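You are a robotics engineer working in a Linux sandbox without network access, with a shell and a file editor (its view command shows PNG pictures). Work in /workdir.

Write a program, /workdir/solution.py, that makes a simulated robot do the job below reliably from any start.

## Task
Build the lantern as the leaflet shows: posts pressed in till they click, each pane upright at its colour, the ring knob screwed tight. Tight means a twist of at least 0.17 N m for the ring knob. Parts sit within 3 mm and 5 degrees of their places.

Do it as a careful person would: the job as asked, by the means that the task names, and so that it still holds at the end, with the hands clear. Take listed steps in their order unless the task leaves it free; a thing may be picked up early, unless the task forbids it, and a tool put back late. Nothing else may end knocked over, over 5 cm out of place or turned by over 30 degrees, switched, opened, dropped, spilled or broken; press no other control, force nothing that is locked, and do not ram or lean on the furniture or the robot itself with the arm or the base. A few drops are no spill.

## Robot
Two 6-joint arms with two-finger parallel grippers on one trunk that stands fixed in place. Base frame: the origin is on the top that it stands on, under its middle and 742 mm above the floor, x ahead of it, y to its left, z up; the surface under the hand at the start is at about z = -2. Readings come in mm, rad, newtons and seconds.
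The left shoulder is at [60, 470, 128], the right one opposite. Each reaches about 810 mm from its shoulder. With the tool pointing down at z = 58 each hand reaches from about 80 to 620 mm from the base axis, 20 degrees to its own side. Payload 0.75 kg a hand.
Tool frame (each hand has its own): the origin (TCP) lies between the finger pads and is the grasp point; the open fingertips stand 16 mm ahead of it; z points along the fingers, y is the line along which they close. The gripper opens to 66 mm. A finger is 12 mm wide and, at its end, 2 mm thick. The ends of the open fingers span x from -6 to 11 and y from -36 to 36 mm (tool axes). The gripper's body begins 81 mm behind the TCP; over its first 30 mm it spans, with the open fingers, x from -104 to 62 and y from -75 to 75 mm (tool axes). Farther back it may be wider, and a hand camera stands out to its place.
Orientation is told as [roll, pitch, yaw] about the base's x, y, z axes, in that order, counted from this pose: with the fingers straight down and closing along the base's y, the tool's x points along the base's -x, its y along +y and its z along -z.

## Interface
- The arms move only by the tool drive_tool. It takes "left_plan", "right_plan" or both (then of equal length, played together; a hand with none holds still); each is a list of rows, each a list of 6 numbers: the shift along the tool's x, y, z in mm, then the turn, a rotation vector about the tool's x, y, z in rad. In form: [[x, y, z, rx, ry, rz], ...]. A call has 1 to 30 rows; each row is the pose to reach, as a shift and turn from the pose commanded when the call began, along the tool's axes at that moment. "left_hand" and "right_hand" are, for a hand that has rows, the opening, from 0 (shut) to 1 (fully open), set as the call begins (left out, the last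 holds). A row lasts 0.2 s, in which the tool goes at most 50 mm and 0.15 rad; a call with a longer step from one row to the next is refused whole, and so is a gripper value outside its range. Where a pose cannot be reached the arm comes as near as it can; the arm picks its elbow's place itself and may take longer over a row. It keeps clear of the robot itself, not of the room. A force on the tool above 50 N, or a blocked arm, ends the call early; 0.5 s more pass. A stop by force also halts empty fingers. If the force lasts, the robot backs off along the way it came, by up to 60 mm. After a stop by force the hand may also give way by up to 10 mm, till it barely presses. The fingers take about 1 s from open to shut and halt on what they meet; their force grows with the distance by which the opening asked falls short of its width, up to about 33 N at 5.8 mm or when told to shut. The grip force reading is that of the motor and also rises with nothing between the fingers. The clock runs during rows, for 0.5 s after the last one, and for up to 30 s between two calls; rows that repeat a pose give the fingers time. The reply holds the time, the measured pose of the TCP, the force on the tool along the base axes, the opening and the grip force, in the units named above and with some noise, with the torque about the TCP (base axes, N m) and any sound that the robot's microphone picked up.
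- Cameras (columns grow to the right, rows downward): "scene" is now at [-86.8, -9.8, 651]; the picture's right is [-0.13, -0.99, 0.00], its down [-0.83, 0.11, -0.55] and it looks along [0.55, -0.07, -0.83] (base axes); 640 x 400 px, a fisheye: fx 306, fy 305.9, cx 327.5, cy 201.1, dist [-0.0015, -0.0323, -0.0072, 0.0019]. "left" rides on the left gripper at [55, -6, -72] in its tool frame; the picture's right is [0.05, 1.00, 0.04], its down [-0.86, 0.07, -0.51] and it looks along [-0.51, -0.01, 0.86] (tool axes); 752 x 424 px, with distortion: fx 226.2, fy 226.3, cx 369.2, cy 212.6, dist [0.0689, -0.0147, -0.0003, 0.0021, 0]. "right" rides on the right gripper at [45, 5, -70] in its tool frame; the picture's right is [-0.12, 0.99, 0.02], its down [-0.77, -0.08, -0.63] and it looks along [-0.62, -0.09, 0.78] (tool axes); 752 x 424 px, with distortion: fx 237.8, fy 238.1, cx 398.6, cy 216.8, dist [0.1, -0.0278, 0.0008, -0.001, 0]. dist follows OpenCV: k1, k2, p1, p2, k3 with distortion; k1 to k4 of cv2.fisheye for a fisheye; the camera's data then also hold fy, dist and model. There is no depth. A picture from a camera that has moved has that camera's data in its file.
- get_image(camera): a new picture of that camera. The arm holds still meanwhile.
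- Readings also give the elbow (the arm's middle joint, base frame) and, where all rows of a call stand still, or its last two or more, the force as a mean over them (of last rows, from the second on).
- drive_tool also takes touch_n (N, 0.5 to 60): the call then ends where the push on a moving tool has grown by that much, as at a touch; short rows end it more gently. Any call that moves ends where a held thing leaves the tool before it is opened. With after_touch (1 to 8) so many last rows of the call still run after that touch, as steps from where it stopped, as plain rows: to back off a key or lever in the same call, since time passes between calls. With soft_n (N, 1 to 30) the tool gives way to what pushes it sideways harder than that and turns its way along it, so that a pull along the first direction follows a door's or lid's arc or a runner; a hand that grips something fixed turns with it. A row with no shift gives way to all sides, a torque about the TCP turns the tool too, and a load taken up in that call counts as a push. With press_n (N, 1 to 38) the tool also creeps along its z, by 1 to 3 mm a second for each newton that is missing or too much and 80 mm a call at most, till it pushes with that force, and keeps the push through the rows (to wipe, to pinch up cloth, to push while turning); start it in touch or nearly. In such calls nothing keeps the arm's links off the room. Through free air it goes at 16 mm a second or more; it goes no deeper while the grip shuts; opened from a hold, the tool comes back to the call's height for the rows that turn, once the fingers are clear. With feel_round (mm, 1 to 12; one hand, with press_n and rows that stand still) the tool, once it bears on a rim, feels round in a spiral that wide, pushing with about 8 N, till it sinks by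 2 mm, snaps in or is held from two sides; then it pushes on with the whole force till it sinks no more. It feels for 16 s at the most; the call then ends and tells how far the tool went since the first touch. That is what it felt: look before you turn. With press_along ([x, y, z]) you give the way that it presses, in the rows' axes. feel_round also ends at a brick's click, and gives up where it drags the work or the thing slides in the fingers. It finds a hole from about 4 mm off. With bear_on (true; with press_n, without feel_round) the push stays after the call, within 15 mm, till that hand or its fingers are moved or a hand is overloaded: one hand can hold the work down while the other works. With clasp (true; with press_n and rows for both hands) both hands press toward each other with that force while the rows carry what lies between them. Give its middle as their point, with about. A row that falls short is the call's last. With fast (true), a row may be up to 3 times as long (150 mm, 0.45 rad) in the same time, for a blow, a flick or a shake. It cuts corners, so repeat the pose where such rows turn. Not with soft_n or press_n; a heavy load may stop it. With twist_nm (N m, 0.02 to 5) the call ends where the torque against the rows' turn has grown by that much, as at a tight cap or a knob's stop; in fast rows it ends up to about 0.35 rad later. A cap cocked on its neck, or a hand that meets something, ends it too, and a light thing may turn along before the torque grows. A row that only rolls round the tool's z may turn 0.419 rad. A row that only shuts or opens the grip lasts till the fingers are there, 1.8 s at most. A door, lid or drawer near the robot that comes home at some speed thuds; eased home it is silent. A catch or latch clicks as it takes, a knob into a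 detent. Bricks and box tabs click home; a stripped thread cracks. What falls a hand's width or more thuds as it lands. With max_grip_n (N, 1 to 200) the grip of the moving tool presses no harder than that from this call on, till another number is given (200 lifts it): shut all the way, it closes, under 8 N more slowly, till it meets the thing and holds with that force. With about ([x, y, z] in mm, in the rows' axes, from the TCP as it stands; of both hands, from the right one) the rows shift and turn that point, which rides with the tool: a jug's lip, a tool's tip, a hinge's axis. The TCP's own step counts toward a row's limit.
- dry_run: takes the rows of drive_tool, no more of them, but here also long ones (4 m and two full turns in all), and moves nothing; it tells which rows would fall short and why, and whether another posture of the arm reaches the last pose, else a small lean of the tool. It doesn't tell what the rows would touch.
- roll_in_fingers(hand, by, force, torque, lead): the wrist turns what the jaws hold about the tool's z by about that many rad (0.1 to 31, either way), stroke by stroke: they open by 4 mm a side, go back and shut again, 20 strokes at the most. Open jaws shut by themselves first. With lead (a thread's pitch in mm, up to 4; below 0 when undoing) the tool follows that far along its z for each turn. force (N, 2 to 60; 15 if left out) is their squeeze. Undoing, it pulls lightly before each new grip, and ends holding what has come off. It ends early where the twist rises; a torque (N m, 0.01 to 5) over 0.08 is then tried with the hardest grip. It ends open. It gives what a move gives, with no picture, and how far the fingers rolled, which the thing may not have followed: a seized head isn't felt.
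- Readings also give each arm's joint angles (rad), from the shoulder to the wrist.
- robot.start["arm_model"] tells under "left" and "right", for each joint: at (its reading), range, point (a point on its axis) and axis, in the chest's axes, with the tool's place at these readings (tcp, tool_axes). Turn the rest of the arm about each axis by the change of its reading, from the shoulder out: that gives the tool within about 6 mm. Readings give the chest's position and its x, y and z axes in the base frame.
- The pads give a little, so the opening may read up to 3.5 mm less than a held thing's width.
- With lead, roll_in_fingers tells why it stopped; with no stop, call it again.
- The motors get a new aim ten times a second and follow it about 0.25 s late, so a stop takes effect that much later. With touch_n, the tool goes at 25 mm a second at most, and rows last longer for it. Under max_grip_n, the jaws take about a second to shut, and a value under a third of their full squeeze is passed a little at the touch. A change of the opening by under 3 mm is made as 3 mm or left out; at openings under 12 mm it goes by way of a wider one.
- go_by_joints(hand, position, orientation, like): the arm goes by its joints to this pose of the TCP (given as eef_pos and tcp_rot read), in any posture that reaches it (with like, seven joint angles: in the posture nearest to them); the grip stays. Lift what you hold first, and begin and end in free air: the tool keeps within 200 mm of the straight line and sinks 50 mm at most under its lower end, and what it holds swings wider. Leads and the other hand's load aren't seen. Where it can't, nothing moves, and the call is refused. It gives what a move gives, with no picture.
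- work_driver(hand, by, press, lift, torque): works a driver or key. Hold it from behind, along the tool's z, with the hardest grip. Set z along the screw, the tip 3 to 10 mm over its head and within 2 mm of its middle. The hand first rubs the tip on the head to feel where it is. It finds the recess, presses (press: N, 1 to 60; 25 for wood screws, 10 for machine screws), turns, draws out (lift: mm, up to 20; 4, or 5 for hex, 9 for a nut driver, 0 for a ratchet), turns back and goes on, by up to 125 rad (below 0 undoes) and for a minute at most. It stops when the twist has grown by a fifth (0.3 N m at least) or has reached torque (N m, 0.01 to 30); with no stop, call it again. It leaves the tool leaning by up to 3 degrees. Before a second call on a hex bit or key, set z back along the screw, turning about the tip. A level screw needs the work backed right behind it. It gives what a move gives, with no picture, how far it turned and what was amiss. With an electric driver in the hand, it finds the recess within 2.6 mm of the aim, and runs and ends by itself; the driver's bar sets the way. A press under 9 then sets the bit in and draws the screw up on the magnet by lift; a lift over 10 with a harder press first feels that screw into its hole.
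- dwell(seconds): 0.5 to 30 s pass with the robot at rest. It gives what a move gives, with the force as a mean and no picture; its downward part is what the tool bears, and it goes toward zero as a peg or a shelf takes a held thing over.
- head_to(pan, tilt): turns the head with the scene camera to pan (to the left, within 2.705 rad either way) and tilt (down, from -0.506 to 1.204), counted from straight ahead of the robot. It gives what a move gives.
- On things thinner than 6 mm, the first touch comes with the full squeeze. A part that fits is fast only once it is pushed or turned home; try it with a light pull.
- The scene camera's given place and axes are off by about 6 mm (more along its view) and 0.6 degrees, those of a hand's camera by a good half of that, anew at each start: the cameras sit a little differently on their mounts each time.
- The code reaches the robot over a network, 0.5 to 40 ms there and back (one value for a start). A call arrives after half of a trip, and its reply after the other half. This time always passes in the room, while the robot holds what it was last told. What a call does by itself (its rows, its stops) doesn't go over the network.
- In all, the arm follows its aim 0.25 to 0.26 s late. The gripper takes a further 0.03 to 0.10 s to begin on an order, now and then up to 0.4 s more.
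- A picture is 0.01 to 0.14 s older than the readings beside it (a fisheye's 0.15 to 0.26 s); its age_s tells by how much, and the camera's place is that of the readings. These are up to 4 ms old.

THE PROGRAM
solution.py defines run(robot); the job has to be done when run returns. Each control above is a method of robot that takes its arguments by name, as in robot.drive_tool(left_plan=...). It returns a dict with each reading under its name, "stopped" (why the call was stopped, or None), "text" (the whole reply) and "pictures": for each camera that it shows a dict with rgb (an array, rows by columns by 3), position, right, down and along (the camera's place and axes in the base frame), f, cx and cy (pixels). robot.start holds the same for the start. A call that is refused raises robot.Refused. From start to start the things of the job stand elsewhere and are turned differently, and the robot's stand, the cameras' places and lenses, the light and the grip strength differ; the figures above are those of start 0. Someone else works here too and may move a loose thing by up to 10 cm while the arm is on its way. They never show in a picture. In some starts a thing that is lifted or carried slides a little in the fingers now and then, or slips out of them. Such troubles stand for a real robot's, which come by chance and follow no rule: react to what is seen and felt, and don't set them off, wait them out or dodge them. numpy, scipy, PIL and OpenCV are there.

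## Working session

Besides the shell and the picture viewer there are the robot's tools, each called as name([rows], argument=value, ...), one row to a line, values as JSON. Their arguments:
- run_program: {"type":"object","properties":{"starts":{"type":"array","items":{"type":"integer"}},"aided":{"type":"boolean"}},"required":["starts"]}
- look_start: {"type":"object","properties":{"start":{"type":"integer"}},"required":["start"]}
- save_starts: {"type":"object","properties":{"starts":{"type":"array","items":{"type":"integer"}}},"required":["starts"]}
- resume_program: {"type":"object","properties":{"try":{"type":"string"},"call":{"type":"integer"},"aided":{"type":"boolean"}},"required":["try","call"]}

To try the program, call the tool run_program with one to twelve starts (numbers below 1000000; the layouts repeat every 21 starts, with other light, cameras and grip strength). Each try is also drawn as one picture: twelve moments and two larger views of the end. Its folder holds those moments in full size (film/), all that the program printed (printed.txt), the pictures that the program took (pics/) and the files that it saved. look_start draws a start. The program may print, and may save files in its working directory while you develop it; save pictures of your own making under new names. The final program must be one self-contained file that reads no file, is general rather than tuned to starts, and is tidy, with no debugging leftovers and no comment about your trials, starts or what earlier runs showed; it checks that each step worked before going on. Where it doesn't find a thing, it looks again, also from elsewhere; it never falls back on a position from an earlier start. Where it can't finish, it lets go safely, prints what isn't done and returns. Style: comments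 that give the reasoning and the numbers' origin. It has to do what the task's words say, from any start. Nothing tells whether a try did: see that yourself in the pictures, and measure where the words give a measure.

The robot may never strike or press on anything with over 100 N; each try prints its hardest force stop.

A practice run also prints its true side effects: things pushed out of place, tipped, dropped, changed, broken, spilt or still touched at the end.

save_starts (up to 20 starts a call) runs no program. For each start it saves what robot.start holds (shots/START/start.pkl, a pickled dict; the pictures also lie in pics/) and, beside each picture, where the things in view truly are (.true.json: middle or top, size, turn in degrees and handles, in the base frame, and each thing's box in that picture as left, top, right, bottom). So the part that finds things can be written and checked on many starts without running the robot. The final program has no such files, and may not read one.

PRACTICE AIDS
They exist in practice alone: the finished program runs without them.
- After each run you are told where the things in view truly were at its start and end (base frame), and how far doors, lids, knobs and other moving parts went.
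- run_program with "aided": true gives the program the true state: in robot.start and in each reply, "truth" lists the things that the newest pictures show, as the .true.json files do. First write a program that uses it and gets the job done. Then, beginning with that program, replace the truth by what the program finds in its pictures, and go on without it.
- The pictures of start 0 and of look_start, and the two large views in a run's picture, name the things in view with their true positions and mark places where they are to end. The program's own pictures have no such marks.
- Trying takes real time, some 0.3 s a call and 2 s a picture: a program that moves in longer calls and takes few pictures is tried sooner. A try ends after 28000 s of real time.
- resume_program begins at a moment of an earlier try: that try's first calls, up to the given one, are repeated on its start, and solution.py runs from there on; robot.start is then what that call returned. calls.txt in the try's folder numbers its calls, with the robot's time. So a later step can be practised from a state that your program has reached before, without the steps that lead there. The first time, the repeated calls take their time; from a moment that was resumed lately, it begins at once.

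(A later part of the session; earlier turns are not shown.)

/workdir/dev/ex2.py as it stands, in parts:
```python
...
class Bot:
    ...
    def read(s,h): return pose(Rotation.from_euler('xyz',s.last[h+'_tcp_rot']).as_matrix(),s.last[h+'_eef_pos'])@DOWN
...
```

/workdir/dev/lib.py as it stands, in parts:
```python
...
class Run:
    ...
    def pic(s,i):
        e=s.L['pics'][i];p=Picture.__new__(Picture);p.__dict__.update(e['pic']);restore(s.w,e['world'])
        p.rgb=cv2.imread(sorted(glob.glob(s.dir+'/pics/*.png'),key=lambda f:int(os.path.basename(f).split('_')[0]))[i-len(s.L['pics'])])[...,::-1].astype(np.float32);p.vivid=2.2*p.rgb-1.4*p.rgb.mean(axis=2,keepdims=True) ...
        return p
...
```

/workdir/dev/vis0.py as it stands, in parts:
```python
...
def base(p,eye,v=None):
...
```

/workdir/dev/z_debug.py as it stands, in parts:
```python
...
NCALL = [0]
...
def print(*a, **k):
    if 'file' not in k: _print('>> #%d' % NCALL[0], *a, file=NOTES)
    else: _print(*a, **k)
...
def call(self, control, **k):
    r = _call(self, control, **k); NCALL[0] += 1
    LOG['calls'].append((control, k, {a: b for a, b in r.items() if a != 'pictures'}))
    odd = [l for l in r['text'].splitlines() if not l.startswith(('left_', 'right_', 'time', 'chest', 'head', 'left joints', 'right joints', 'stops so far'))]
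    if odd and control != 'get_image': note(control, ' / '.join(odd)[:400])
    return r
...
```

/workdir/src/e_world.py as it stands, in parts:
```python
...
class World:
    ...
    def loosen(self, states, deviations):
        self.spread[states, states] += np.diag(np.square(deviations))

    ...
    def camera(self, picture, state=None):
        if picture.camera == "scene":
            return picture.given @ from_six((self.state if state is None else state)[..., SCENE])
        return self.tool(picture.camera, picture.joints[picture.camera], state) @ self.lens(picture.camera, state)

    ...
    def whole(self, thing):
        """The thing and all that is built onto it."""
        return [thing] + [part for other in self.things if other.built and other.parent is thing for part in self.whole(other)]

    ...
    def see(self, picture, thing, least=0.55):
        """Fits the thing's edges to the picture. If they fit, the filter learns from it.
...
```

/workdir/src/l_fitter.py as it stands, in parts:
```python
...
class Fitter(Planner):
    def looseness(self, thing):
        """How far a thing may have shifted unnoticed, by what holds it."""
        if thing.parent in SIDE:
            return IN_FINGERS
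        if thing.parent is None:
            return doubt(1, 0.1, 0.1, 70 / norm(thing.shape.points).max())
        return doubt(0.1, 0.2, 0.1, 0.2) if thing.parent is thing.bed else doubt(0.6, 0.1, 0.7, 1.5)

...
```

```bash
cd /workdir; cat src/e_world.py
```

```text
# ----------------------------------------------------------------------------
# What is where: one Kalman filter over the robot's own errors and the things' poses
# ----------------------------------------------------------------------------

# The state's layout, and for each part the standard deviation before anything is seen.
SCALE, TABLE = 0, 1
FIT = slice(2, 9)  # what a single fit may be off by, in pose and scale, however many edges it has
SCENE = slice(9, 15)
ARM = {"left": slice(15, 43), "right": slice(43, 71)}
FIT_DOUBT = [0.12, 0.12, 0.12, 0.0015, 0.0015, 0.0015, 0.002]
SCENE_DOUBT = [5, 5, 9, 0.009, 0.009, 0.009]
# Within an arm's part: the joints' zero points, their sag under the arm's weight, how the arm sits
# on its stand, how the camera sits on the hand, and a rest that changes from posture to posture.
ZERO, SAG, STAND, LENS, REST = slice(0, 6), slice(6, 10), slice(10, 16), slice(16, 22), slice(22, 28)
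REST_DOUBT = np.array([0.35, 0.35, 0.35, 0.002, 0.002, 0.002])
ARM_DOUBT = np.r_[0.016, 0.012, 0.012, 0.042, 0.038, 0.05, 0.002, 0.003, 0.008, 0.006,
                  2.5, 2.5, 2.5, 0.009, 0.009, 0.003, 2.5, 2.5, 5, 0.006, 0.006, 0.006, REST_DOUBT]
LINK_MASSES = {1: (0.8, (15, 0, 200)), 2: (0.35, (0, 0, 100)), 3: (0.4, (0, 0, -50)), 5: (0.8, (0, 0, 75))}


def weight_torques(hand, q):
    """The torque (N m) of the arm's own weight on each joint."""
    frames, torques = links(hand, q), []
    for joint, axis in enumerate((2, 1, 1, 2, 1, 2)):
        moment = sum(mass * (apply(frames[link], middle) - place_of(frames[joint]))
                     for link, (mass, middle) in LINK_MASSES.items() if link >= joint)
        sign = SIDE[hand] if axis == 2 else 1
        torques.append(9.81e-3 * sign * np.sum(np.cross(UP, moment) * frames[joint][..., :3, axis], axis=-1))
    return vector(*torques)


def doubt(across, up, tilt, yaw):
    """Standard deviations of a pose, from mm and degrees."""
    return np.array([across, across, up, tilt * DEG, tilt * DEG, yaw * DEG])


class Thing:
    """Its pose is that of its parent, times seat, times the filter's correction, times lie.

    The parent is the table (None), a hand (its name) or another thing. A part of the lantern
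    has a kind, and belongs at the pose home on the thing that is its bed; once checked there, it
    is built. Its origin is the parent, seat and lie from which it was last taken.
    """

    def __init__(self, name, shape, states):
        self.name, self.shape, self.states = name, shape, states
        self.kind = self.bed = self.home = self.origin = None
        self.parent, self.seat, self.lie, self.scaled = None, np.eye(4), np.eye(4), True
        self.known = self.seen_close = self.built = False


class World:
    def __init__(self, mounts):
        self.mounts = mounts  # each hand camera in its tool's frame, as the robot tells it
        self.spread = np.diag(np.r_[0.05, 5, FIT_DOUBT, SCENE_DOUBT, ARM_DOUBT, ARM_DOUBT] ** 2)
        self.state = np.zeros(len(self.spread))
        self.state[[SCALE, TABLE]] = 1, -4
        self.things, self.joints, self.openings, self.table_end = [], {}, {}, None
        self.fingers, self.leaflet = self.add("fingers", None), self.add("leaflet", leaflet_shape())
        self.fingers.scaled = self.leaflet.scaled = False

    @property
    def scale(self):
        return self.state[SCALE]

    @property
    def table(self):
        return self.state[TABLE]

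    def add(self, name, shape):
        self.things.append(Thing(name, shape, slice(len(self.state), len(self.state) + 6)))
        self.state, self.spread = np.pad(self.state, (0, 6)), np.pad(self.spread, (0, 6))
        return self.things[-1]

    def known(self):
        return [thing for thing in self.things if thing.known]

    def forget(self, states, deviations):
        self.state[states], self.spread[states], self.spread[:, states] = 0, 0, 0
        self.loosen(states, deviations)

    def loosen(self, states, deviations):
        self.spread[states, states] += np.diag(np.square(deviations))

    def put(self, thing, parent, seat, deviations, lie=np.eye(4)):
        thing.parent, thing.seat, thing.lie, thing.known = parent, seat, lie, thing is not self.fingers
        self.forget(thing.states, deviations)

    def beliefs(self):
        return self.state.copy(), self.spread.copy(), [dict(vars(thing)) for thing in self.things]

    def take_back(self, beliefs):
        self.state, self.spread = beliefs[0].copy(), beliefs[1].copy()
        for thing, fields in zip(self.things, beliefs[2]):
            vars(thing).update(fields)

    @contextlib.contextmanager
    def supposing(self):
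        """Whatever is put or seen within this block is taken back at its end."""
        before = self.beliefs()
        try:
            yield
        finally:
            self.take_back(before)

    def moved(self, hand, q, opening):
        """Takes in an arm's readings. The farther it went, the less of its rest error stays."""
        kept = np.exp(-norm(q - self.joints.get(hand, q)) / 1.5)
        rest = slice(ARM[hand].start + REST.start, ARM[hand].stop)
        self.state[rest] *= kept
        self.spread[rest] *= kept
        self.spread[:, rest] *= kept
        self.loosen(rest, REST_DOUBT * np.sqrt(1 - kept ** 2))
        self.joints[hand], self.openings[hand] = q, opening

    # -- True poses, for the filter's state or for a stack of states

    def tool(self, hand, q=None, state=None):
        q = self.joints[hand] if q is None else q
        error = (self.state if state is None else state)[..., ARM[hand]]
        angles = q + error[..., ZERO]
        angles[..., 1:5] += error[..., SAG] * weight_torques(hand, q)[..., 1:5]
        stand = SHOULDER[hand] @ from_six(error[..., STAND]) @ inv(SHOULDER[hand])
        return stand @ forward(hand, angles) @ from_six(error[..., REST])

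    def joints_for(self, hand, T):
        """The joint readings at which the tool truly is at T."""
        q = wanted = inverse(hand, T)
        for _ in range(4):
            q = q + wrap(wanted - inverse(hand, self.tool(hand, q)))
        return q

    def lens(self, hand, state=None):
        return self.mounts[hand] @ from_six((self.state if state is None else state)[..., ARM[hand]][..., LENS])

    def camera(self, picture, state=None):
        if picture.camera == "scene":
            return picture.given @ from_six((self.state if state is None else state)[..., SCENE])
        return self.tool(picture.camera, picture.joints[picture.camera], state) @ self.lens(picture.camera, state)

    def pose(self, thing, joints=None, state=None):
        state = self.state if state is None else state
        if thing.parent is None:
            seat = shift(z=state[..., TABLE]) @ thing.seat
        elif thing.parent in SIDE:
            seat = self.tool(thing.parent, (joints or self.joints)[thing.parent], state) @ thing.seat
        else:
            seat = self.pose(thing.parent, joints, state) @ sized(thing.seat, state[..., SCALE])
        return seat @ from_six(state[..., thing.states]) @ sized(thing.lie, state[..., SCALE])

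    def size(self, thing):
        return self.scale if thing.scaled else 1.0

    def whole(self, thing):
        """The thing and all that is built onto it."""
        return [thing] + [part for other in self.things if other.built and other.parent is thing for part in self.whole(other)]

    def held(self, hand):
        return next((thing for thing in self.known() if thing.parent == hand), None)

    def on(self, thing, T):
        """The true pose of a frame that is given in the thing's own measures."""
        return self.pose(thing) @ sized(T, self.scale)

    def arm_balls(self, hand, frames, opening):
        parts = [carried(frames[link], balls) for link, balls in LINK_BALLS.items()]
        parts.append(carried(frames[-1], hand_balls(opening, place_of(self.lens(hand)))))
        return np.concatenate(parts, axis=-2)

    def posture(self, hand, q=None):
        """The joint angles at which a flawless arm would have its tool where this one truly has it."""
        return inverse(hand, self.tool(hand, q))

    def standing_arm(self, hand, q, opening):
        return self.arm_balls(hand, links(hand, self.posture(hand, q)), opening)

    # -- Seeing

    def hidden(self, picture, points, thing=None):
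        """Whether an arm or another thing lies between each point and the camera."""
        eye = place_of(self.camera(picture))
        hidden = np.zeros(len(points), bool)
        for hand, q in picture.joints.items():
            if hand == picture.camera:
                to_tool = inv(self.tool(hand, q))
                hidden |= fingers_shape(picture.openings[hand]).hides(apply(to_tool, points), apply(to_tool, eye), 1.0)
            else:
                hidden |= behind_balls(points, eye, self.standing_arm(hand, q, picture.openings[hand]), 2.0)
        for other in self.known():
            if other is not thing:
                to_other, size = inv(self.pose(other, picture.joints)), self.size(other)
                hidden |= other.shape.hides(apply(to_other, points) / size, apply(to_other, eye) / size, 1.0)
        return hidden

    def relation(self, picture, thing, state):
        """The thing's pose in the camera's frame, its scale, and how these seven change with the state."""
        step = 1e-5
        states = state + step * np.eye(len(state) + 1, len(state), -1)
        T = inv(self.camera(picture, states)) @ self.pose(thing, picture.joints, states) @ from_six(states[:, FIT][:, :6])
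        scales = (states[:, SCALE] if thing.scaled else 1) + states[:, FIT][:, 6]
        return T[0], scales[0], np.c_[to_six(inv(T[0]) @ T[1:]), scales[1:] - scales[0]].T / step

    def visible_edges(self, picture, thing, T, scale):
        """The edge points of the whole thing that show at the pose T in the camera's frame, and their normals in the picture."""
        parts, points, ways = self.whole(thing), [], []
        # What hides parts of a whole is mostly its other parts, and those are known only at the pose believed so far.
        in_room = self.camera(picture) @ T if len(parts) == 1 else self.pose(thing, picture.joints)
        for part in parts:
            within, shape = sized(inv(self.pose(thing)) @ self.pose(part), 1 / scale), part.shape
            eye = apply(inv(within), place_of(inv(T)) / scale)
            outline = shape.outline(eye)
            seen = picture.shows(apply(T, apply(within, outline) * scale)) & ~shape.hides(outline, eye, -0.15)
            seen &= abs(np.sum(unit(eye - outline) * shape.ways, axis=1)) < 0.995
            if thing is not self.fingers:
                seen[seen] = ~self.hidden(picture, apply(in_room, apply(within, outline[seen]) * scale), part)
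            points.append(apply(within, outline[seen]))
            ways.append(shape.ways[seen] @ within[:3, :3].T)
        points, ways = np.vstack(points), np.vstack(ways)
        along = picture.project(apply(T, (points + 0.1 * ways) * scale)) - picture.project(apply(T, points * scale))
        return points, unit(along)[:, ::-1] * [-1, 1]

    def see(self, picture, thing, least=0.55):
        """Fits the thing's edges to the picture. If they fit, the filter learns from it.

        Returns None if too little of it is in view, else whether it was seen.
        """
        self.forget(FIT, FIT_DOUBT)
        T, scale, J = self.relation(picture, thing, self.state)
        points, normals = self.visible_edges(picture, thing, T, scale)
        if len(points) < (18 if len(self.whole(thing)) == 1 else 50):
            return None
        change = search_edges(picture, T, scale, points, normals, J @ self.spread @ J.T)
        found, found_scale, state = T @ from_six(change[:6]), scale + change[6], self.state
        for _ in range(2):
            wanted = np.r_[to_six(inv(T) @ found), found_scale - scale] + J @ (state - self.state)
            state = self.state + self.spread @ J.T @ np.linalg.solve(J @ self.spread @ J.T, wanted)
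            T, scale, J = self.relation(picture, thing, state)
        for reach in (4, 3, 2, 2, 1.5):
            points, normals = self.visible_edges(picture, thing, T, scale) if reach != 2 else (points, normals)
            if len(points) < 15:
                return None
            pixels = projections(picture, T, scale, points, 1e-4 * np.eye(8, 7, -1))
            slopes = np.sum((pixels[1:] - pixels[0]) * normals, axis=2).T / 1e-4
            offsets, clearness = picture.nearest_edges(pixels[0], normals, reach)
            # Half a pixel of noise for each point, and less trust in those that stray.
            weights = clearness / (1 + (offsets / (0.4 * reach)) ** 2) ** 2 / 0.5 ** 2
            information = slopes.T @ (slopes * weights[:, None])
            pull = slopes.T @ (weights * offsets) + information @ J @ (state - self.state)
            gain = self.spread @ J.T @ np.linalg.inv(np.eye(7) + information @ J @ self.spread @ J.T)
            state, spread = self.state + gain @ pull, self.spread - gain @ information @ J @ self.spread
            T, scale, J = self.relation(picture, thing, state)
        change = J @ (state - self.state)
        surprise = change @ np.linalg.solve(J @ self.spread @ J.T, change)
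        match = edge_match(picture, pixels[0], normals, offsets, clearness)
        self.last = match, len(points), surprise, (T, scale)  # DEV
        if match < least or surprise > 45:
            return False
        self.state, self.spread = state, (spread + spread.T) / 2
        thing.seen_close |= not picture.fisheye
        return True


def behind_balls(points, eye, balls, margin):
    """Whether one of the balls, grown by the margin, lies between each point and the eye."""
    rays = points - eye
    middles = balls[..., :3] - eye
    along = np.clip(unit(rays) @ np.swapaxes(middles, -1, -2), 0, norm(rays)[..., None])
    off = np.sum(middles ** 2, axis=-1)[..., None, :] - along * (2 * unit(rays) @ np.swapaxes(middles, -1, -2) - along)
    return np.any(off < (balls[..., 3] + margin) ** 2, axis=-1)


def projections(picture, T, scale, points, changes):
    """Where the points show for each change of pose and scale."""
    return picture.project(apply(T @ from_six(changes[:, :6]), points * (scale + changes[:, 6, None, None])))


def doubled(normals):
    return vector(normals[..., 0] ** 2 - normals[..., 1] ** 2, 2 * normals[..., 0] * normals[..., 1])


def edge_match(picture, pixels, normals, offsets, clearness):
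    """The share of edge points that lie on an edge of the picture which runs their way."""
    runs_along = np.sum(unit(sample(picture.grain(0.7), pixels[None])[0]) * doubled(normals), axis=1) > 0.75
    return np.mean(runs_along & (abs(offsets) < 1.0) & (clearness > 0.1))


def search_edges(picture, T, scale, points, normals, spread):
    """The change of pose and scale, within the spread, that lays the edges best on the picture's.

    Draws changes at random, keeps the best and draws again ever more closely round them.
    """
    chosen = np.unique(np.linspace(0, len(points) - 1, 90).astype(int))
    points, normals, root = points[chosen], normals[chosen], np.linalg.cholesky(spread + 1e-12 * np.eye(7))
    pixels = projections(picture, T, scale, points, np.vstack([np.zeros(7), 0.01 * root.T]))
    motion = np.sum((pixels[1:] - pixels[0]) * normals, axis=2) / 0.01
    power, modes = np.linalg.eigh(motion @ motion.T / len(points))
    sway, root = np.sqrt(np.maximum(power, 1e-9)), root @ modes  # pixels for a standard deviation of each mode
    if sway.max() < 0.8:
        return np.zeros(7)
    count = int(np.clip(60 * np.prod(np.maximum(sway / 1.5, 1)), 300, 5000))
    draws = np.vstack([np.zeros(7), 1.3 * RANDOM.normal(size=(count, 7))])
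    for blur in (4, 3, 2.5, 2, 1.5, 1, 1):
        if blur > max(sway.max() / 2, 1.5):
            continue
        grain = sample(picture.grain(blur), projections(picture, T, scale, points, draws @ root.T))
        score = np.mean(np.sum(grain * doubled(normals), axis=2), axis=1) - 0.004 * np.sum(draws ** 2, axis=1)
        best = draws[np.argsort(-score)[:25]]
        near = np.repeat(best, min(count // 12, 50), axis=0)
        draws = np.vstack([best, near + RANDOM.normal(size=near.shape) * np.minimum(0.6 * blur / sway, 0.5)])
    return root @ best[0]
```

```bash
cd /workdir; cat src/l_fitter.py; cat dev/lib.py
```

```text
# ----------------------------------------------------------------------------
# Taking parts, putting them down and putting them in
# ----------------------------------------------------------------------------

IN_FINGERS = np.array([0.7, 0.15, 0.7, 0.3 * DEG, 1.0 * DEG, 0.3 * DEG])  # a held part slides along the pads only


class Fitter(Planner):
    def looseness(self, thing):
        """How far a thing may have shifted unnoticed, by what holds it."""
        if thing.parent in SIDE:
            return IN_FINGERS
        if thing.parent is None:
            return doubt(1, 0.1, 0.1, 70 / norm(thing.shape.points).max())
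        return doubt(0.1, 0.2, 0.1, 0.2) if thing.parent is thing.bed else doubt(0.6, 0.1, 0.7, 1.5)

    def look(self, cameras, things):
        """Takes a picture with each camera and fits the things, ever more widely where one is not seen.

        Returns for each thing whether it was seen, or None if it is out of view.
        """
        world, pictures, seen = self.world, [self.snap(camera) for camera in cameras], []
        for thing in things:
            before = world.beliefs()
            for widening in [1] if thing.built else [1, 4, 10]:
                world.loosen(thing.states, widening * self.looseness(thing))
                outcomes = [world.see(picture, thing) for picture in pictures]
                if True in outcomes or False not in outcomes:
                    break
            seen.append(True if True in outcomes else False if False in outcomes else None)
            if not seen[-1]:
                world.take_back(before)
        return seen

    def lineage(self, thing):
        """What the thing stands in or on, from the table up, and the thing itself."""
        return (self.lineage(thing.parent) if isinstance(thing.parent, Thing) else []) + [thing]

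    def confirm(self, hand, part):
        things = self.lineage(part)
        seen = self.look([hand], things)
        if not seen[-1]:
            lost = things[0] if seen[0] is False else part
            if lost.parent is None and self.spot(self.pictures[hand], lost):
                raise Trouble(f"the {lost.name} has been moved")
            raise Missing(lost)

    def gripped(self, hand, part):
        """Whether the fingers stand as they would on the part; the pads give by up to 3.5 mm."""
        return -4.5 < self.world.openings[hand] - part.kind.width * self.world.scale < 2

    def pick(self, part, move):
        """Shuts the hand on the part, looking at it from afar, from close by and between the fingers."""
        world, hand, opening = self.world, move.hand, self.wide(part)
        note('pick', part.name, hand, '%.1f' % move.score)
        if move.score <= 0:
            raise Trouble(f"the {part.name} is out of reach")
        self.park(OTHER[hand])
        self.view(hand, [part], place_of(world.pose(part) @ move.grip), 50)
        self.confirm(hand, part)
        self.travel(hand, inverse(hand, way_out(Space(world, hand, opening), world.pose(part) @ move.grip)), opening)
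        self.confirm(hand, part)
        self.straight(hand, shift(z=3) @ world.pose(part) @ move.grip)
        if self.look([hand], [part])[0] is False:
            raise Trouble(f"the {part.name} is not between the fingers")
        self.settle(hand, world.pose(part) @ move.grip, within=0.9, tries=4)
        self.grip(hand, 0)
        note('gripped', part.name, world.openings[hand], part.kind.width * world.scale, self.reading[hand + '_grip_force'], self.force(hand))
        if not self.gripped(hand, part):
            self.grip(hand, opening)
            raise Trouble(f"the fingers did not shut on the {part.name}")
        part.origin = part.parent, part.seat @ from_six(world.state[part.states]), part.lie
        world.put(part, hand, np.eye(4), 1.5 * IN_FINGERS, sized(inv(move.grip), 1 / world.scale))

    def lift(self, part):
        hand = part.parent
        self.straight(hand, shift(z=LIFT) @ self.world.tool(hand), 7, touching=True)
        if not self.look([hand], [part])[0]:
            raise Trouble(f"the {part.name} is not seen in the hand")
        note('in hand', self.world.state[part.states] * [1, 1, 1, 57, 57, 57])

    def tool_for(self, part, target):
        """The tool pose that has the held part at the target."""
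        return target @ inv(self.world.pose(part)) @ self.world.tool(part.parent)

    def in_tool(self, part, points):
        """Points of the held part, in the tool's frame."""
        return apply(inv(self.world.tool(part.parent)) @ self.world.pose(part), np.multiply(points, self.world.scale))

    def push(self, hand, force, point=(0, 0, 0)):
        """Aims the joints so that the tool pushes straight down at the point with about that force."""
        q = self.world.joints[hand]
        places = apply(forward(hand, q + 1e-4 * np.eye(7, 6, -1)), point)
        torques = (places[0, 2] - places[1:, 2]) * 10 * force
        start, end = inverse(hand, self.aim[hand]), self.aims_for(hand, q, np.clip(GIVE * torques / PLAY, -1, 1)) + GIVE * torques
        return self.send(hand, forward(hand, start + np.outer([0.3, 0.6, 0.8, 1, 1, 1], end - start)))

    def let_go(self, part, parent, seat, lie, deviations):
        hand = part.parent
        self.push(hand, 0)
        self.grip(hand, self.wide(part))
        self.world.put(part, parent, seat, deviations, lie)
        self.withdraw(hand)

    def withdraw(self, hand):
        self.straight(hand, way_out(Space(self.world, hand), self.world.tool(hand)), 8)

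    def set_down(self, part, parent, seat, lie):
        """Puts the held part on the table, or back into its holder."""
        world, hand = self.world, part.parent

        def target(height):
            ground = world.on(parent, seat) if parent else shift(z=world.table) @ seat
            return self.tool_for(part, shift(z=height) @ ground @ sized(lie, world.scale))

        self.travel(hand, inverse(hand, target(LIFT)))
        self.look([hand], [thing for thing in (parent, part) if thing])
        self.settle(hand, target(30 if parent else 6), tries=3)
        self.straight(hand, target(-1), 3, touching=True)
        self.let_go(part, parent, seat, lie, doubt(2, 0.15, 0.15, 5))
        self.confirm(hand, part)

    # -- Into the lantern

    def over(self, part, height):
        """The part's pose at a height above its place in the lantern."""
        return self.world.on(part.bed, part.home) @ shift(z=height)

    def misfit(self, part):
        """How far each of the part's key points is from its place, along the axes of that place."""
        keys = part.kind.keys * self.world.scale
        return apply(inv(self.over(part, 0)) @ self.world.pose(part), keys) - keys

    def height(self, part):
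        """How far the part still is above where it comes to rest."""
        return self.misfit(part)[:, 2].mean() - part.kind.rest

    def entered(self, part):
        """Whether the part is past the chamfers. Beside its place, it could be so deep only 12 mm off or more."""
        off = self.misfit(part)
        return norm(off[:, :2]).max() < 7 and -5 < off[:, 2].max() < part.kind.engage * self.world.scale - 3

    def guides(self, part):
        """The lantern as a whole, and those of its parts that this one has to meet."""
        return [self.base] + (self.posts if part.kind in (PANE, FRAME) else [] if part.bed is self.base else [part.bed])

    def watch(self, part, hand):
        """Looks at the lantern and the part with the hand's camera, and with the other one unless it is parked."""
        cameras = [camera for camera in (OTHER[hand], hand) if camera == hand or not self.parked(camera)]
        seen = self.look(cameras, self.guides(part) + [part])
        if part.parent == hand and (seen[-1] is False or not self.gripped(hand, part)):
            raise Trouble(f"the {part.name} is not seen in the hand")
        if seen[0] is False:
            raise Missing(self.base)
        return seen[-1]

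    def bring(self, part):
        """Carries the part over its place."""
        world, hand, kind = self.world, part.parent, part.kind
        self.travel(hand, inverse(hand, self.tool_for(part, self.over(part, kind.rise * world.scale))))
        with contextlib.suppress(Missing):  # the part may hide nearly all of the lantern; the other camera will tell
            self.watch(part, hand)
            self.straight(hand, self.tool_for(part, self.over(part, (kind.engage + 12) * world.scale)))

    def post_lookout(self, part):
        """Has the other hand's camera watch where the held part is to go in."""
        world, hand, kind = self.world, part.parent, part.kind
        focus = apply(self.over(part, kind.engage * world.scale), kind.keys.mean(axis=0) * world.scale)
        radius, things = 25 + 0.7 * norm(kind.keys[:, :2]).max(), self.guides(part) + [part]
        way = inverse(hand, self.tool_for(part, self.over(part, np.linspace(0, kind.rise + 30, 4))))
        own = sharpness(world, things, focus, radius, hand, self.pictures[hand], world.tool(hand)[None])
        try:
            self.view(OTHER[hand], things, focus, radius, own, world.arm_balls(hand, links(hand, way), self.wide(part)).reshape(-1, 4))
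        except Trouble as trouble:
            print("going on with one camera:", trouble)

    def line_up(self, part, height):
        hand = part.parent
        for attempt in range(4):
            self.watch(part, hand)
            off = self.misfit(part) - [0, 0, height]
            note('line up', off.ravel())
            if attempt and norm(off * [1, 1, 0.4]).max() < 0.9:
                return
            if norm(off).max() > 25:
                self.straight(hand, self.tool_for(part, self.over(part, height + 10)))
            else:
                self.settle(hand, self.tool_for(part, self.over(part, height)), self.in_tool(part, part.kind.keys))

    def sink(self, part, height):
        point = self.in_tool(part, part.kind.keys.mean(axis=0))
        self.nudge(part.parent, self.tool_for(part, self.over(part, height)), point, sinking=True)

    def enter(self, part):
        """Lines the part up 2 mm above the lantern and dips it, till it is seen to have gone in.

        The joints' friction may swallow some millimetres of a dip, so it goes deeper while the part stays
        in line. Should the part bear on a rim meanwhile, the soft arm presses with no more than some 10 N.
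        """
        hand, engage = part.parent, part.kind.engage * self.world.scale
        for attempt in range(5):
            self.line_up(part, engage + 2)
            mark(self, 'lined ' + part.name)
            for depth in (5, 8, 11):
                self.sink(part, engage - depth)
                self.watch(part, hand)
                note('dipped', depth, self.misfit(part).ravel(), '%.1f' % engage, self.force(hand))
                if self.entered(part):
                    return
                if norm(self.misfit(part)[:, :2]).max() > 1.5:
                    break
            self.straight(hand, shift(z=engage + 6 - self.misfit(part)[:, 2].min()) @ self.world.tool(hand), touching=True)
        raise Trouble(f"the {part.name} does not go in")

    def lower(self, part):
        """Takes the part down to its rest, the last 10 mm by small steps that aim ever deeper if it lags."""
        aim = np.inf
        if self.height(part) > 20:
            self.straight(part.parent, self.tool_for(part, self.over(part, 10)), 7, touching=True)
        while self.height(part) > 1.2 and aim > -3 and self.entered(part):
            aim = min(aim - 2.5, max(self.height(part) - 5.5, -1))
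            self.sink(part, part.kind.rest + aim)
            note('down', '%.1f' % aim, self.misfit(part).ravel(), self.force(part.parent))

    def press_home(self, part):
        """Pushes a post ever harder till it clicks. The last push reads just under the arm's limit of 50 N."""
        for force in (20, 32, 42, 50, 57):
            if "snap" not in self.heard and self.entered(part):
                self.push(part.parent, force, self.in_tool(part, (0, 0, 0)))
                note('push', force, self.misfit(part), self.force(part.parent), self.heard)
        return "snap" in self.heard

    def seated(self, part):
        off = self.misfit(part)
        return max(norm(off[:, :2].mean(axis=0)), self.height(part)) < 2.5 and gap(self.world.pose(part), self.over(part, 0))[1] < 4 * DEG

    def put_in(self, part):
        hand = part.parent
        if not self.entered(part):
            self.bring(part)
            self.heard = ""
        self.post_lookout(part)
        if not self.entered(part):
            self.enter(part)
        self.lower(part)
        if part.kind is POST and not self.press_home(part):
            raise Trouble(f"the {part.name} has not clicked")
        self.watch(part, hand)
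        note('seen', self.misfit(part).ravel(), 'in hand', self.world.state[part.states] * [1, 1, 1, 57, 57, 57])
        # What the hand's side pull keeps from the last millimetres slides home once it is let go.
        height = max(self.height(part), 0)
        if height > 6 or not self.entered(part):
            raise Trouble(f"the {part.name} does not go all the way down")
        self.let_go(part, part.bed, part.home @ shift(z=part.kind.rest + height / 3), np.eye(4), doubt(0.5, 1 + height / 2, 0.7, 1))
        seen = self.watch(part, hand)
        note('final', seen, self.height(part), self.world.state[part.states] * [1, 1, 1, 57, 57, 57])
        if seen and not self.seated(part):
            raise Trouble(f"the {part.name} has not stayed in its place")


import sys,glob,pickle,json,time,os
os.environ['OMP_NUM_THREADS']='1';os.environ['OPENBLAS_NUM_THREADS']='1'
for f in sorted(glob.glob('/workdir/src/[a-y]_*.py')): exec(compile(open(f).read(),f,'exec'))
np.set_printoptions(suppress=True,precision=2,linewidth=200)
cv2.setNumThreads(1)
def rd(o,h): return pose(Rotation.from_euler('xyz',o[h+'_tcp_rot']).as_matrix(),o[h+'_eef_pos'])@FINGERS_DOWN
def oldrun(run):
    D=[pickle.load(open(f,'rb')) for f in sorted(glob.glob(f'/workdir/runs/{run}/p???.pkl'))]
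    mounts={};truth={}
    for h in SIDE:
        M=[inv(rd(d['last'],h))@given_pose(d['pictures'][h]) for d in D if h in d['pictures']]
        mounts[h]=M[0]@from_six(np.median(to_six(inv(M[0])@np.array(M)),0)) if M else shift(50,0,-70)
    P=[]
    for d in D:
        c,p=list(d['pictures'].items())[0];J={h:inverse(h,rd(d['last'],h)) for h in SIDE}
        if c in SIDE: J[c]=inverse(c,given_pose(p)@inv(mounts[c]))
        P.append(Picture(c,p,J,{h:d['last'][h+'_opening'] for h in SIDE}));P[-1].truth=d.get('truth',[])
    return P,mounts
def shot(n):
    d=pickle.load(open(f'/workdir/shots/{n}/start.pkl','rb'));J={h:inverse(h,rd(d,h)) for h in SIDE}
    P={c:Picture(c,p,J,{h:66. for h in SIDE}) for c,p in d['pictures'].items()};tr=[]
    for c in P:
        for t in json.load(open(f'/workdir/shots/{n}/pics/000_{c}.true.json'))['things']:
            if not any(t['name']==u['name'] and t.get('centre')==u.get('centre') for u in tr): tr.append(t)
    return P,{h:inv(rd(d,h))@P[h].given for h in SIDE},tr
def crop(pic,uv,size=(500,380),pad=10,cols=None,gamma=.7,text='',r=1.):
    lo,hi=uv.min(0)-pad,uv.max(0)+pad; c=(lo+hi)/2; k=min(np.array(size)/(hi-lo))*(1 if pic.camera=='scene' else -1)
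    A=np.array([[k,0,size[0]/2-k*c[0]],[0,k,size[1]/2-k*c[1]]]); im=cv2.warpAffine((255*(pic.rgb[...,::-1]/255)**gamma).astype(np.uint8),A,size,flags=cv2.INTER_CUBIC)
    for i,p in enumerate(uv): cv2.circle(im,tuple(np.round((A[:,:2]@p+A[:,2])*16).astype(int)),int(16*r),(255,0,255) if cols is None else cols[i],-1,cv2.LINE_AA,4)
    cv2.putText(im,text,(4,14),0,.45,(0,255,255),1)
    return im
def overlay(w,pic,th,T=None,**k):
    T,s=T or w.relation(pic,th,w.state)[:2];P,n=w.visible_edges(pic,th,T,s)
    if len(P)<2: P=th.shape.points
    return crop(pic,pic.project(apply(T,P*s)),**k)
def grid(ims,cols=3,name='a'):
    ims=list(ims)
    while len(ims)%cols: ims.append(ims[0]*0)
    cv2.imwrite(f'/workdir/v/{name}.png',np.vstack([np.hstack(ims[r:r+cols]) for r in range(0,len(ims),cols)]))
def from_truth(w,tr,dv=doubt(.7,.3,.3,.7)):
    s=[t for t in tr if t['name']=='lantern base'][0]['size'][0]/156;out=[]
    for t in tr:
        n=t['name'];lie=np.eye(4);d=dv
        if n=='lantern base': f=base_shape;a=()
        elif n=='lantern candle': f=candle_shape;a=()
        elif n.endswith(' pane'): f=pane_shape;a=();lie=shift(z=8);d=doubt(1.5,.5,1.5,1)
        elif n=='top frame': f=frame_shape;a=()
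        elif n=='copper roof': f=roof_shape;a=()
        elif n=='corner post': f=post_shape;a=();lie=shift(z=24)
        elif n=='ring knob': f=knob_shape;a=();lie=shift(z=17.3)@shift(y=24)@turn(x=106*DEG);d=doubt(3,1,2,3)
        elif n=='post holder': f=holder_shape;a=(100,40,24)
        elif n=='pane holder': f=holder_shape;a=(88,60,30)
        else: continue
        th=w.add(n,f(*a));th.make=(f,a);w.put(th,None,standing(*t['centre'][:2],0,t['yaw']*DEG),d,lie);out.append(th)
    w.state[SCALE]=s;w.spread[0,0]=.003**2;w.state[TABLE]=[t for t in tr if t['name']=='lantern base'][0]['foot_top_z'][0];w.spread[1,1]=.3
    return out
def note(*a): print('  #',*a)
def mark(*a): pass
def restore(w, d):
    w.state, w.spread, w.mounts, w.joints, w.openings = d['state'].copy(), d['spread'].astype(float), d['mounts'], dict(d['joints']), dict(d['openings'])
    for t, e in zip(w.things, d['things']):
        t.__dict__.update(e)
        if 'built' not in e: t.built=isinstance(t.parent,int) and w.things[t.parent] is t.bed and t.name!='ring knob'
        if isinstance(t.parent, int): t.parent = w.things[t.parent]
        if t.origin and isinstance(t.origin[0], int): t.origin = (w.things[t.origin[0]],)+t.origin[1:]
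    w.table_end=d.get('table_end')
class Run:
    def __init__(s,name):
        from fake import Fake
        s.dir=sorted(glob.glob(f'/workdir/runs/{name}'))[-1];s.L=pickle.load(open(s.dir+'/log.pkl','rb'));s.j=Job(Fake(0));s.w=s.j.world
        s.marks=[pickle.loads(m) for m in s.L['marks']]
    def at(s,i):
        m=s.marks[i];restore(s.w,m['world']);s.j.__dict__.update(m['extra'])
        for h in SIDE: s.j.robot.T[h]=s.j.aim[h];s.j.robot.o[h]=s.w.openings[h]
        return s.j
    def pic(s,i):
        e=s.L['pics'][i];p=Picture.__new__(Picture);p.__dict__.update(e['pic']);restore(s.w,e['world'])
        p.rgb=cv2.imread(sorted(glob.glob(s.dir+'/pics/*.png'),key=lambda f:int(os.path.basename(f).split('_')[0]))[i-len(s.L['pics'])])[...,::-1].astype(np.float32);p.vivid=2.2*p.rgb-1.4*p.rgb.mean(axis=2,keepdims=True);p.grains={};p.call=e['call']
        return p
    def bycall(s,c): return [i for i,e in enumerate(s.L['pics']) if e['call']<=c][-1]
def topview(w,text='',k=.33):
    im=np.full((300,480,3),255,np.uint8);P=lambda p:np.c_[240-k*p[:,1],245-k*p[:,0]].round().astype(np.int32)
    for h in SIDE: cv2.circle(im,tuple(P(place_of(SHOULDER[h])[None])[0]),int(430*k),(200,200,200),1);cv2.polylines(im,[P(oblong(150,102,0)+[12,SHOULDER[h][1,3],0])],True,(90,90,90))
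    cv2.circle(im,(240,245),int(56*k),(90,90,90),1)
    for t in w.known():
        p=P(apply(w.pose(t),t.shape.corners*w.size(t)));cv2.polylines(im,[cv2.convexHull(p)],True,(0,0,200) if t.name=='base' else (160,60,0))
        if t.parent is None: cv2.putText(im,t.name.split()[-1][:5] if 'holder' not in t.name else '',tuple((p.mean(0)-[14,-3]).astype(int)),0,.35,(0,0,0))
    cv2.putText(im,text,(4,16),0,.6,(0,0,0));return im
```

```bash
cd /workdir/dev; cat > t38.py <<'E'
from lib import *
for name in sys.argv[1:]:
    r=Run(name);w,j=r.w,r.j;rows=[];t0=time.time()
    n=len(r.L['pics'])
    for i in range(0,min(n,330),2):
        p=r.pic(i)
        if not j.base.known or len(w.whole(j.base))==1: continue
        w.last=None;w.loosen(j.base.states,j.looseness(j.base));t=time.time();s=w.see(p,j.base)
        if s is not None: rows.append((i,p.camera[0],len(w.whole(j.base)),s,round(w.last[0],2),w.last[1],round(w.last[2]),round(time.time()-t,1)))
    m=np.array([x[4] for x in rows])
    print(name,n,len(rows),'match pct',np.percentile(m,[0,5,25,50]),'tmax',max(x[7] for x in rows),'tmean',np.mean([x[7] for x in rows]).round(2))
    print('  ',[x[:7] for x in rows if not x[3] or x[4]<.62])
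E
(python t38.py 023_start53 023_start54 023_start58 > /tmp/a.txt 2>&1 &  python t38.py 023_start55 023_start56 023_start61 > /tmp/b.txt 2>&1; wait); cat /tmp/a.txt /tmp/b.txt
```

```text
023_start53 297 116 match pct [0.63 0.69 0.77 0.84] tmax 0.3 tmean 0.18
   []
023_start54 284 113 match pct [0.23 0.66 0.76 0.83] tmax 0.3 tmean 0.2
   [(254, 'r', 12, False, np.float64(0.26), 80, 7), (256, 'r', 12, False, np.float64(0.27), 89, 0), (280, 'r', 12, False, np.float64(0.27), 88, 2), (282, 'r', 12, False, np.float64(0.23), 99, 1)]
023_start58 245 94 match pct [0.69 0.71 0.84 0.86] tmax 0.3 tmean 0.19
   []
023_start55 273 92 match pct [0.66 0.69 0.79 0.85] tmax 0.3 tmean 0.2
   []
023_start56 279 100 match pct [0.59 0.7  0.81 0.84] tmax 0.3 tmean 0.2
   [(86, 'l', 3, True, np.float64(0.59), 64, 1)]
023_start61 282 104 match pct [0.64 0.66 0.78 0.85] tmax 0.3 tmean 0.19
   []
```

```bash
cd /workdir/dev; cat z_debug.py; cat full.py; cat build.sh; cat sum.sh
```

```text
# ---- DEBUG LAYER ----
import pickle, time, traceback, zlib, base64
np.set_printoptions(suppress=True, precision=2, linewidth=200)
LOG = dict(pics=[], fits=[], calls=[], marks=[])
NCALL = [0]
def note(*a): print('  #%d' % NCALL[0], *a, file=NOTES); NOTES.flush()
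NOTES = open('notes.txt', 'w')
_print = print
def print(*a, **k):
    if 'file' not in k: _print('>> #%d' % NCALL[0], *a, file=NOTES)
    else: _print(*a, **k)
def dump(w, full=False):
    ix = lambda p: w.things.index(p) if isinstance(p, Thing) else p
    return dict(state=w.state.copy(), spread=w.spread.copy() if full else w.spread.astype(np.float32), mounts=w.mounts, table_end=w.table_end, joints=dict(w.joints), openings=dict(w.openings),
                things=[dict(name=t.name, parent=ix(t.parent), seat=t.seat, lie=t.lie, known=t.known, built=t.built, seen_close=t.seen_close, home=t.home, origin=t.origin and (ix(t.origin[0]),)+t.origin[1:]) for t in w.things])
_call, _snap, _see = Body.call, Body.snap, World.see
def call(self, control, **k):
    r = _call(self, control, **k); NCALL[0] += 1
    LOG['calls'].append((control, k, {a: b for a, b in r.items() if a != 'pictures'}))
    odd = [l for l in r['text'].splitlines() if not l.startswith(('left_', 'right_', 'time', 'chest', 'head', 'left joints', 'right joints', 'stops so far'))]
    if odd and control != 'get_image': note(control, ' / '.join(odd)[:400])
    return r
def snap(self, camera):
    p = _snap(self, camera); p.index = len(LOG['pics'])
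    LOG['pics'].append(dict(call=NCALL[0], world=dump(self.world), pic={k: v for k, v in p.__dict__.items() if k not in ('rgb', 'vivid', 'grains')}, truth=LOG['calls'][-1][2].get('truth')))
    return p
def see(self, picture, thing, *a, **k):
    r = _see(self, picture, thing, *a, **k)
    if r is not None: LOG['fits'].append((getattr(picture, 'index', -1), self.things.index(thing), r, *self.last))
    if r is False: note('miss', thing.name, 'pic', getattr(picture, 'index', -1), picture.camera, 'm%.2f n%d s%.0f' % self.last[:3])
    return r
Body.call, Body.snap, World.see = call, snap, see
def mark(job, name):
    extra = {k: v for k, v in job.__dict__.items() if k in ('aim', 'aim_known', 'lead', 'pan', 'site')}
    LOG['marks'].append(pickle.dumps(dict(name=name, call=NCALL[0], world=dump(job.world, True), extra=extra))); note('MARK', name, 't=%.0f cpu=%.0f' % (job.reading['time'], time.process_time()))
def restore(w, d):
    w.state, w.spread, w.mounts, w.joints, w.openings = d['state'].copy(), d['spread'].astype(float), d['mounts'], dict(d['joints']), dict(d['openings'])
    for t, e in zip(w.things, d['things']):
        t.__dict__.update(e)
        if isinstance(t.parent, int): t.parent = w.things[t.parent]
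        if t.origin and isinstance(t.origin[0], int): t.origin = (w.things[t.origin[0]],)+t.origin[1:]
    w.table_end=d.get('table_end')
def resumed(robot, blob):
    m = pickle.loads(zlib.decompress(base64.b64decode(blob)))
    class R:
        start = dict(robot.dwell(seconds=0.5))
        def __getattr__(s, k): return getattr(robot, k)
    R.start['pictures'] = {c: robot.get_image(camera=c)['pictures'][c] for c in ('left', 'right')}
    job = Job(R()); restore(job.world, m['world']); job.__dict__.update(m['extra']); job.take_in(R.start); NCALL[0] = m['call'] + 3
    return job
def run(robot):
    try: trial(robot)
    except Exception: note(traceback.format_exc()); _print(traceback.format_exc()[-300:])
    finally: pickle.dump(LOG, open('log.pkl', 'wb')); NOTES.close()
def trial(robot):
    Job(robot).build()
#!/bin/bash
# build.sh [trial.py]  -> solution.py
cd /workdir; cat src/[a-z]_*.py > solution.py
if [ -n "$1" ]; then cat dev/z_debug.py "$@" >> solution.py; else sed -i '/^ *note(/d; /^ *mark(/d; /# DEV$/d' solution.py; fi
python -m py_compile solution.py && wc -l solution.py
#!/bin/bash
# sum.sh RUNPREFIX [width] [lines]: one short report for each start
for d in /workdir/runs/$1_*; do echo "== $(basename $d) $(grep '^>>' $d/notes.txt | tail -1 | cut -c4-50)"; grep '^>>' $d/notes.txt | grep -v "sliding the base\|lantern is built\|NOT DONE\|handier" | sed 's/trying again: //; s/the ring knob took a twist of \(....\).*/twist \1/' | cut -c4-${2:-100} | head -${3:-7}; grep -A12 '^  #[0-9]* Traceback' $d/notes.txt | tail -3; done
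```

```bash
cd /workdir/dev; python - <<'E'
s=open('z_debug.py').read()
s=s.replace("def call(self, control, **k):\n","def call(self, control, **k):\n    if NCALL[0] > 1400: raise RuntimeError('call budget')\n")
open('z_debug.py','w').write(s)
E
./build.sh dev/full.py; ./sum.sh 023 60 0
```

```text
2376 solution.py
== 023_start51 #504 NOT DONE: fitting the red pane, fitting th
== 023_start52 #592 NOT DONE: fitting the red pane, fitting th
== 023_start53 #860 The lantern is built.
== 023_start54 #3722 NOT DONE: screwing the knob tight
== 023_start55 #786 The lantern is built.
== 023_start56 #866 The lantern is built.
== 023_start57 #731 The lantern is built.
== 023_start58 #710 The lantern is built.
== 023_start59 #802 The lantern is built.
== 023_start60 #754 NOT DONE: screwing the knob tight
== 023_start61 #793 The lantern is built.
== 023_start62 #468 NOT DONE: fitting the top frame, fitting t
```

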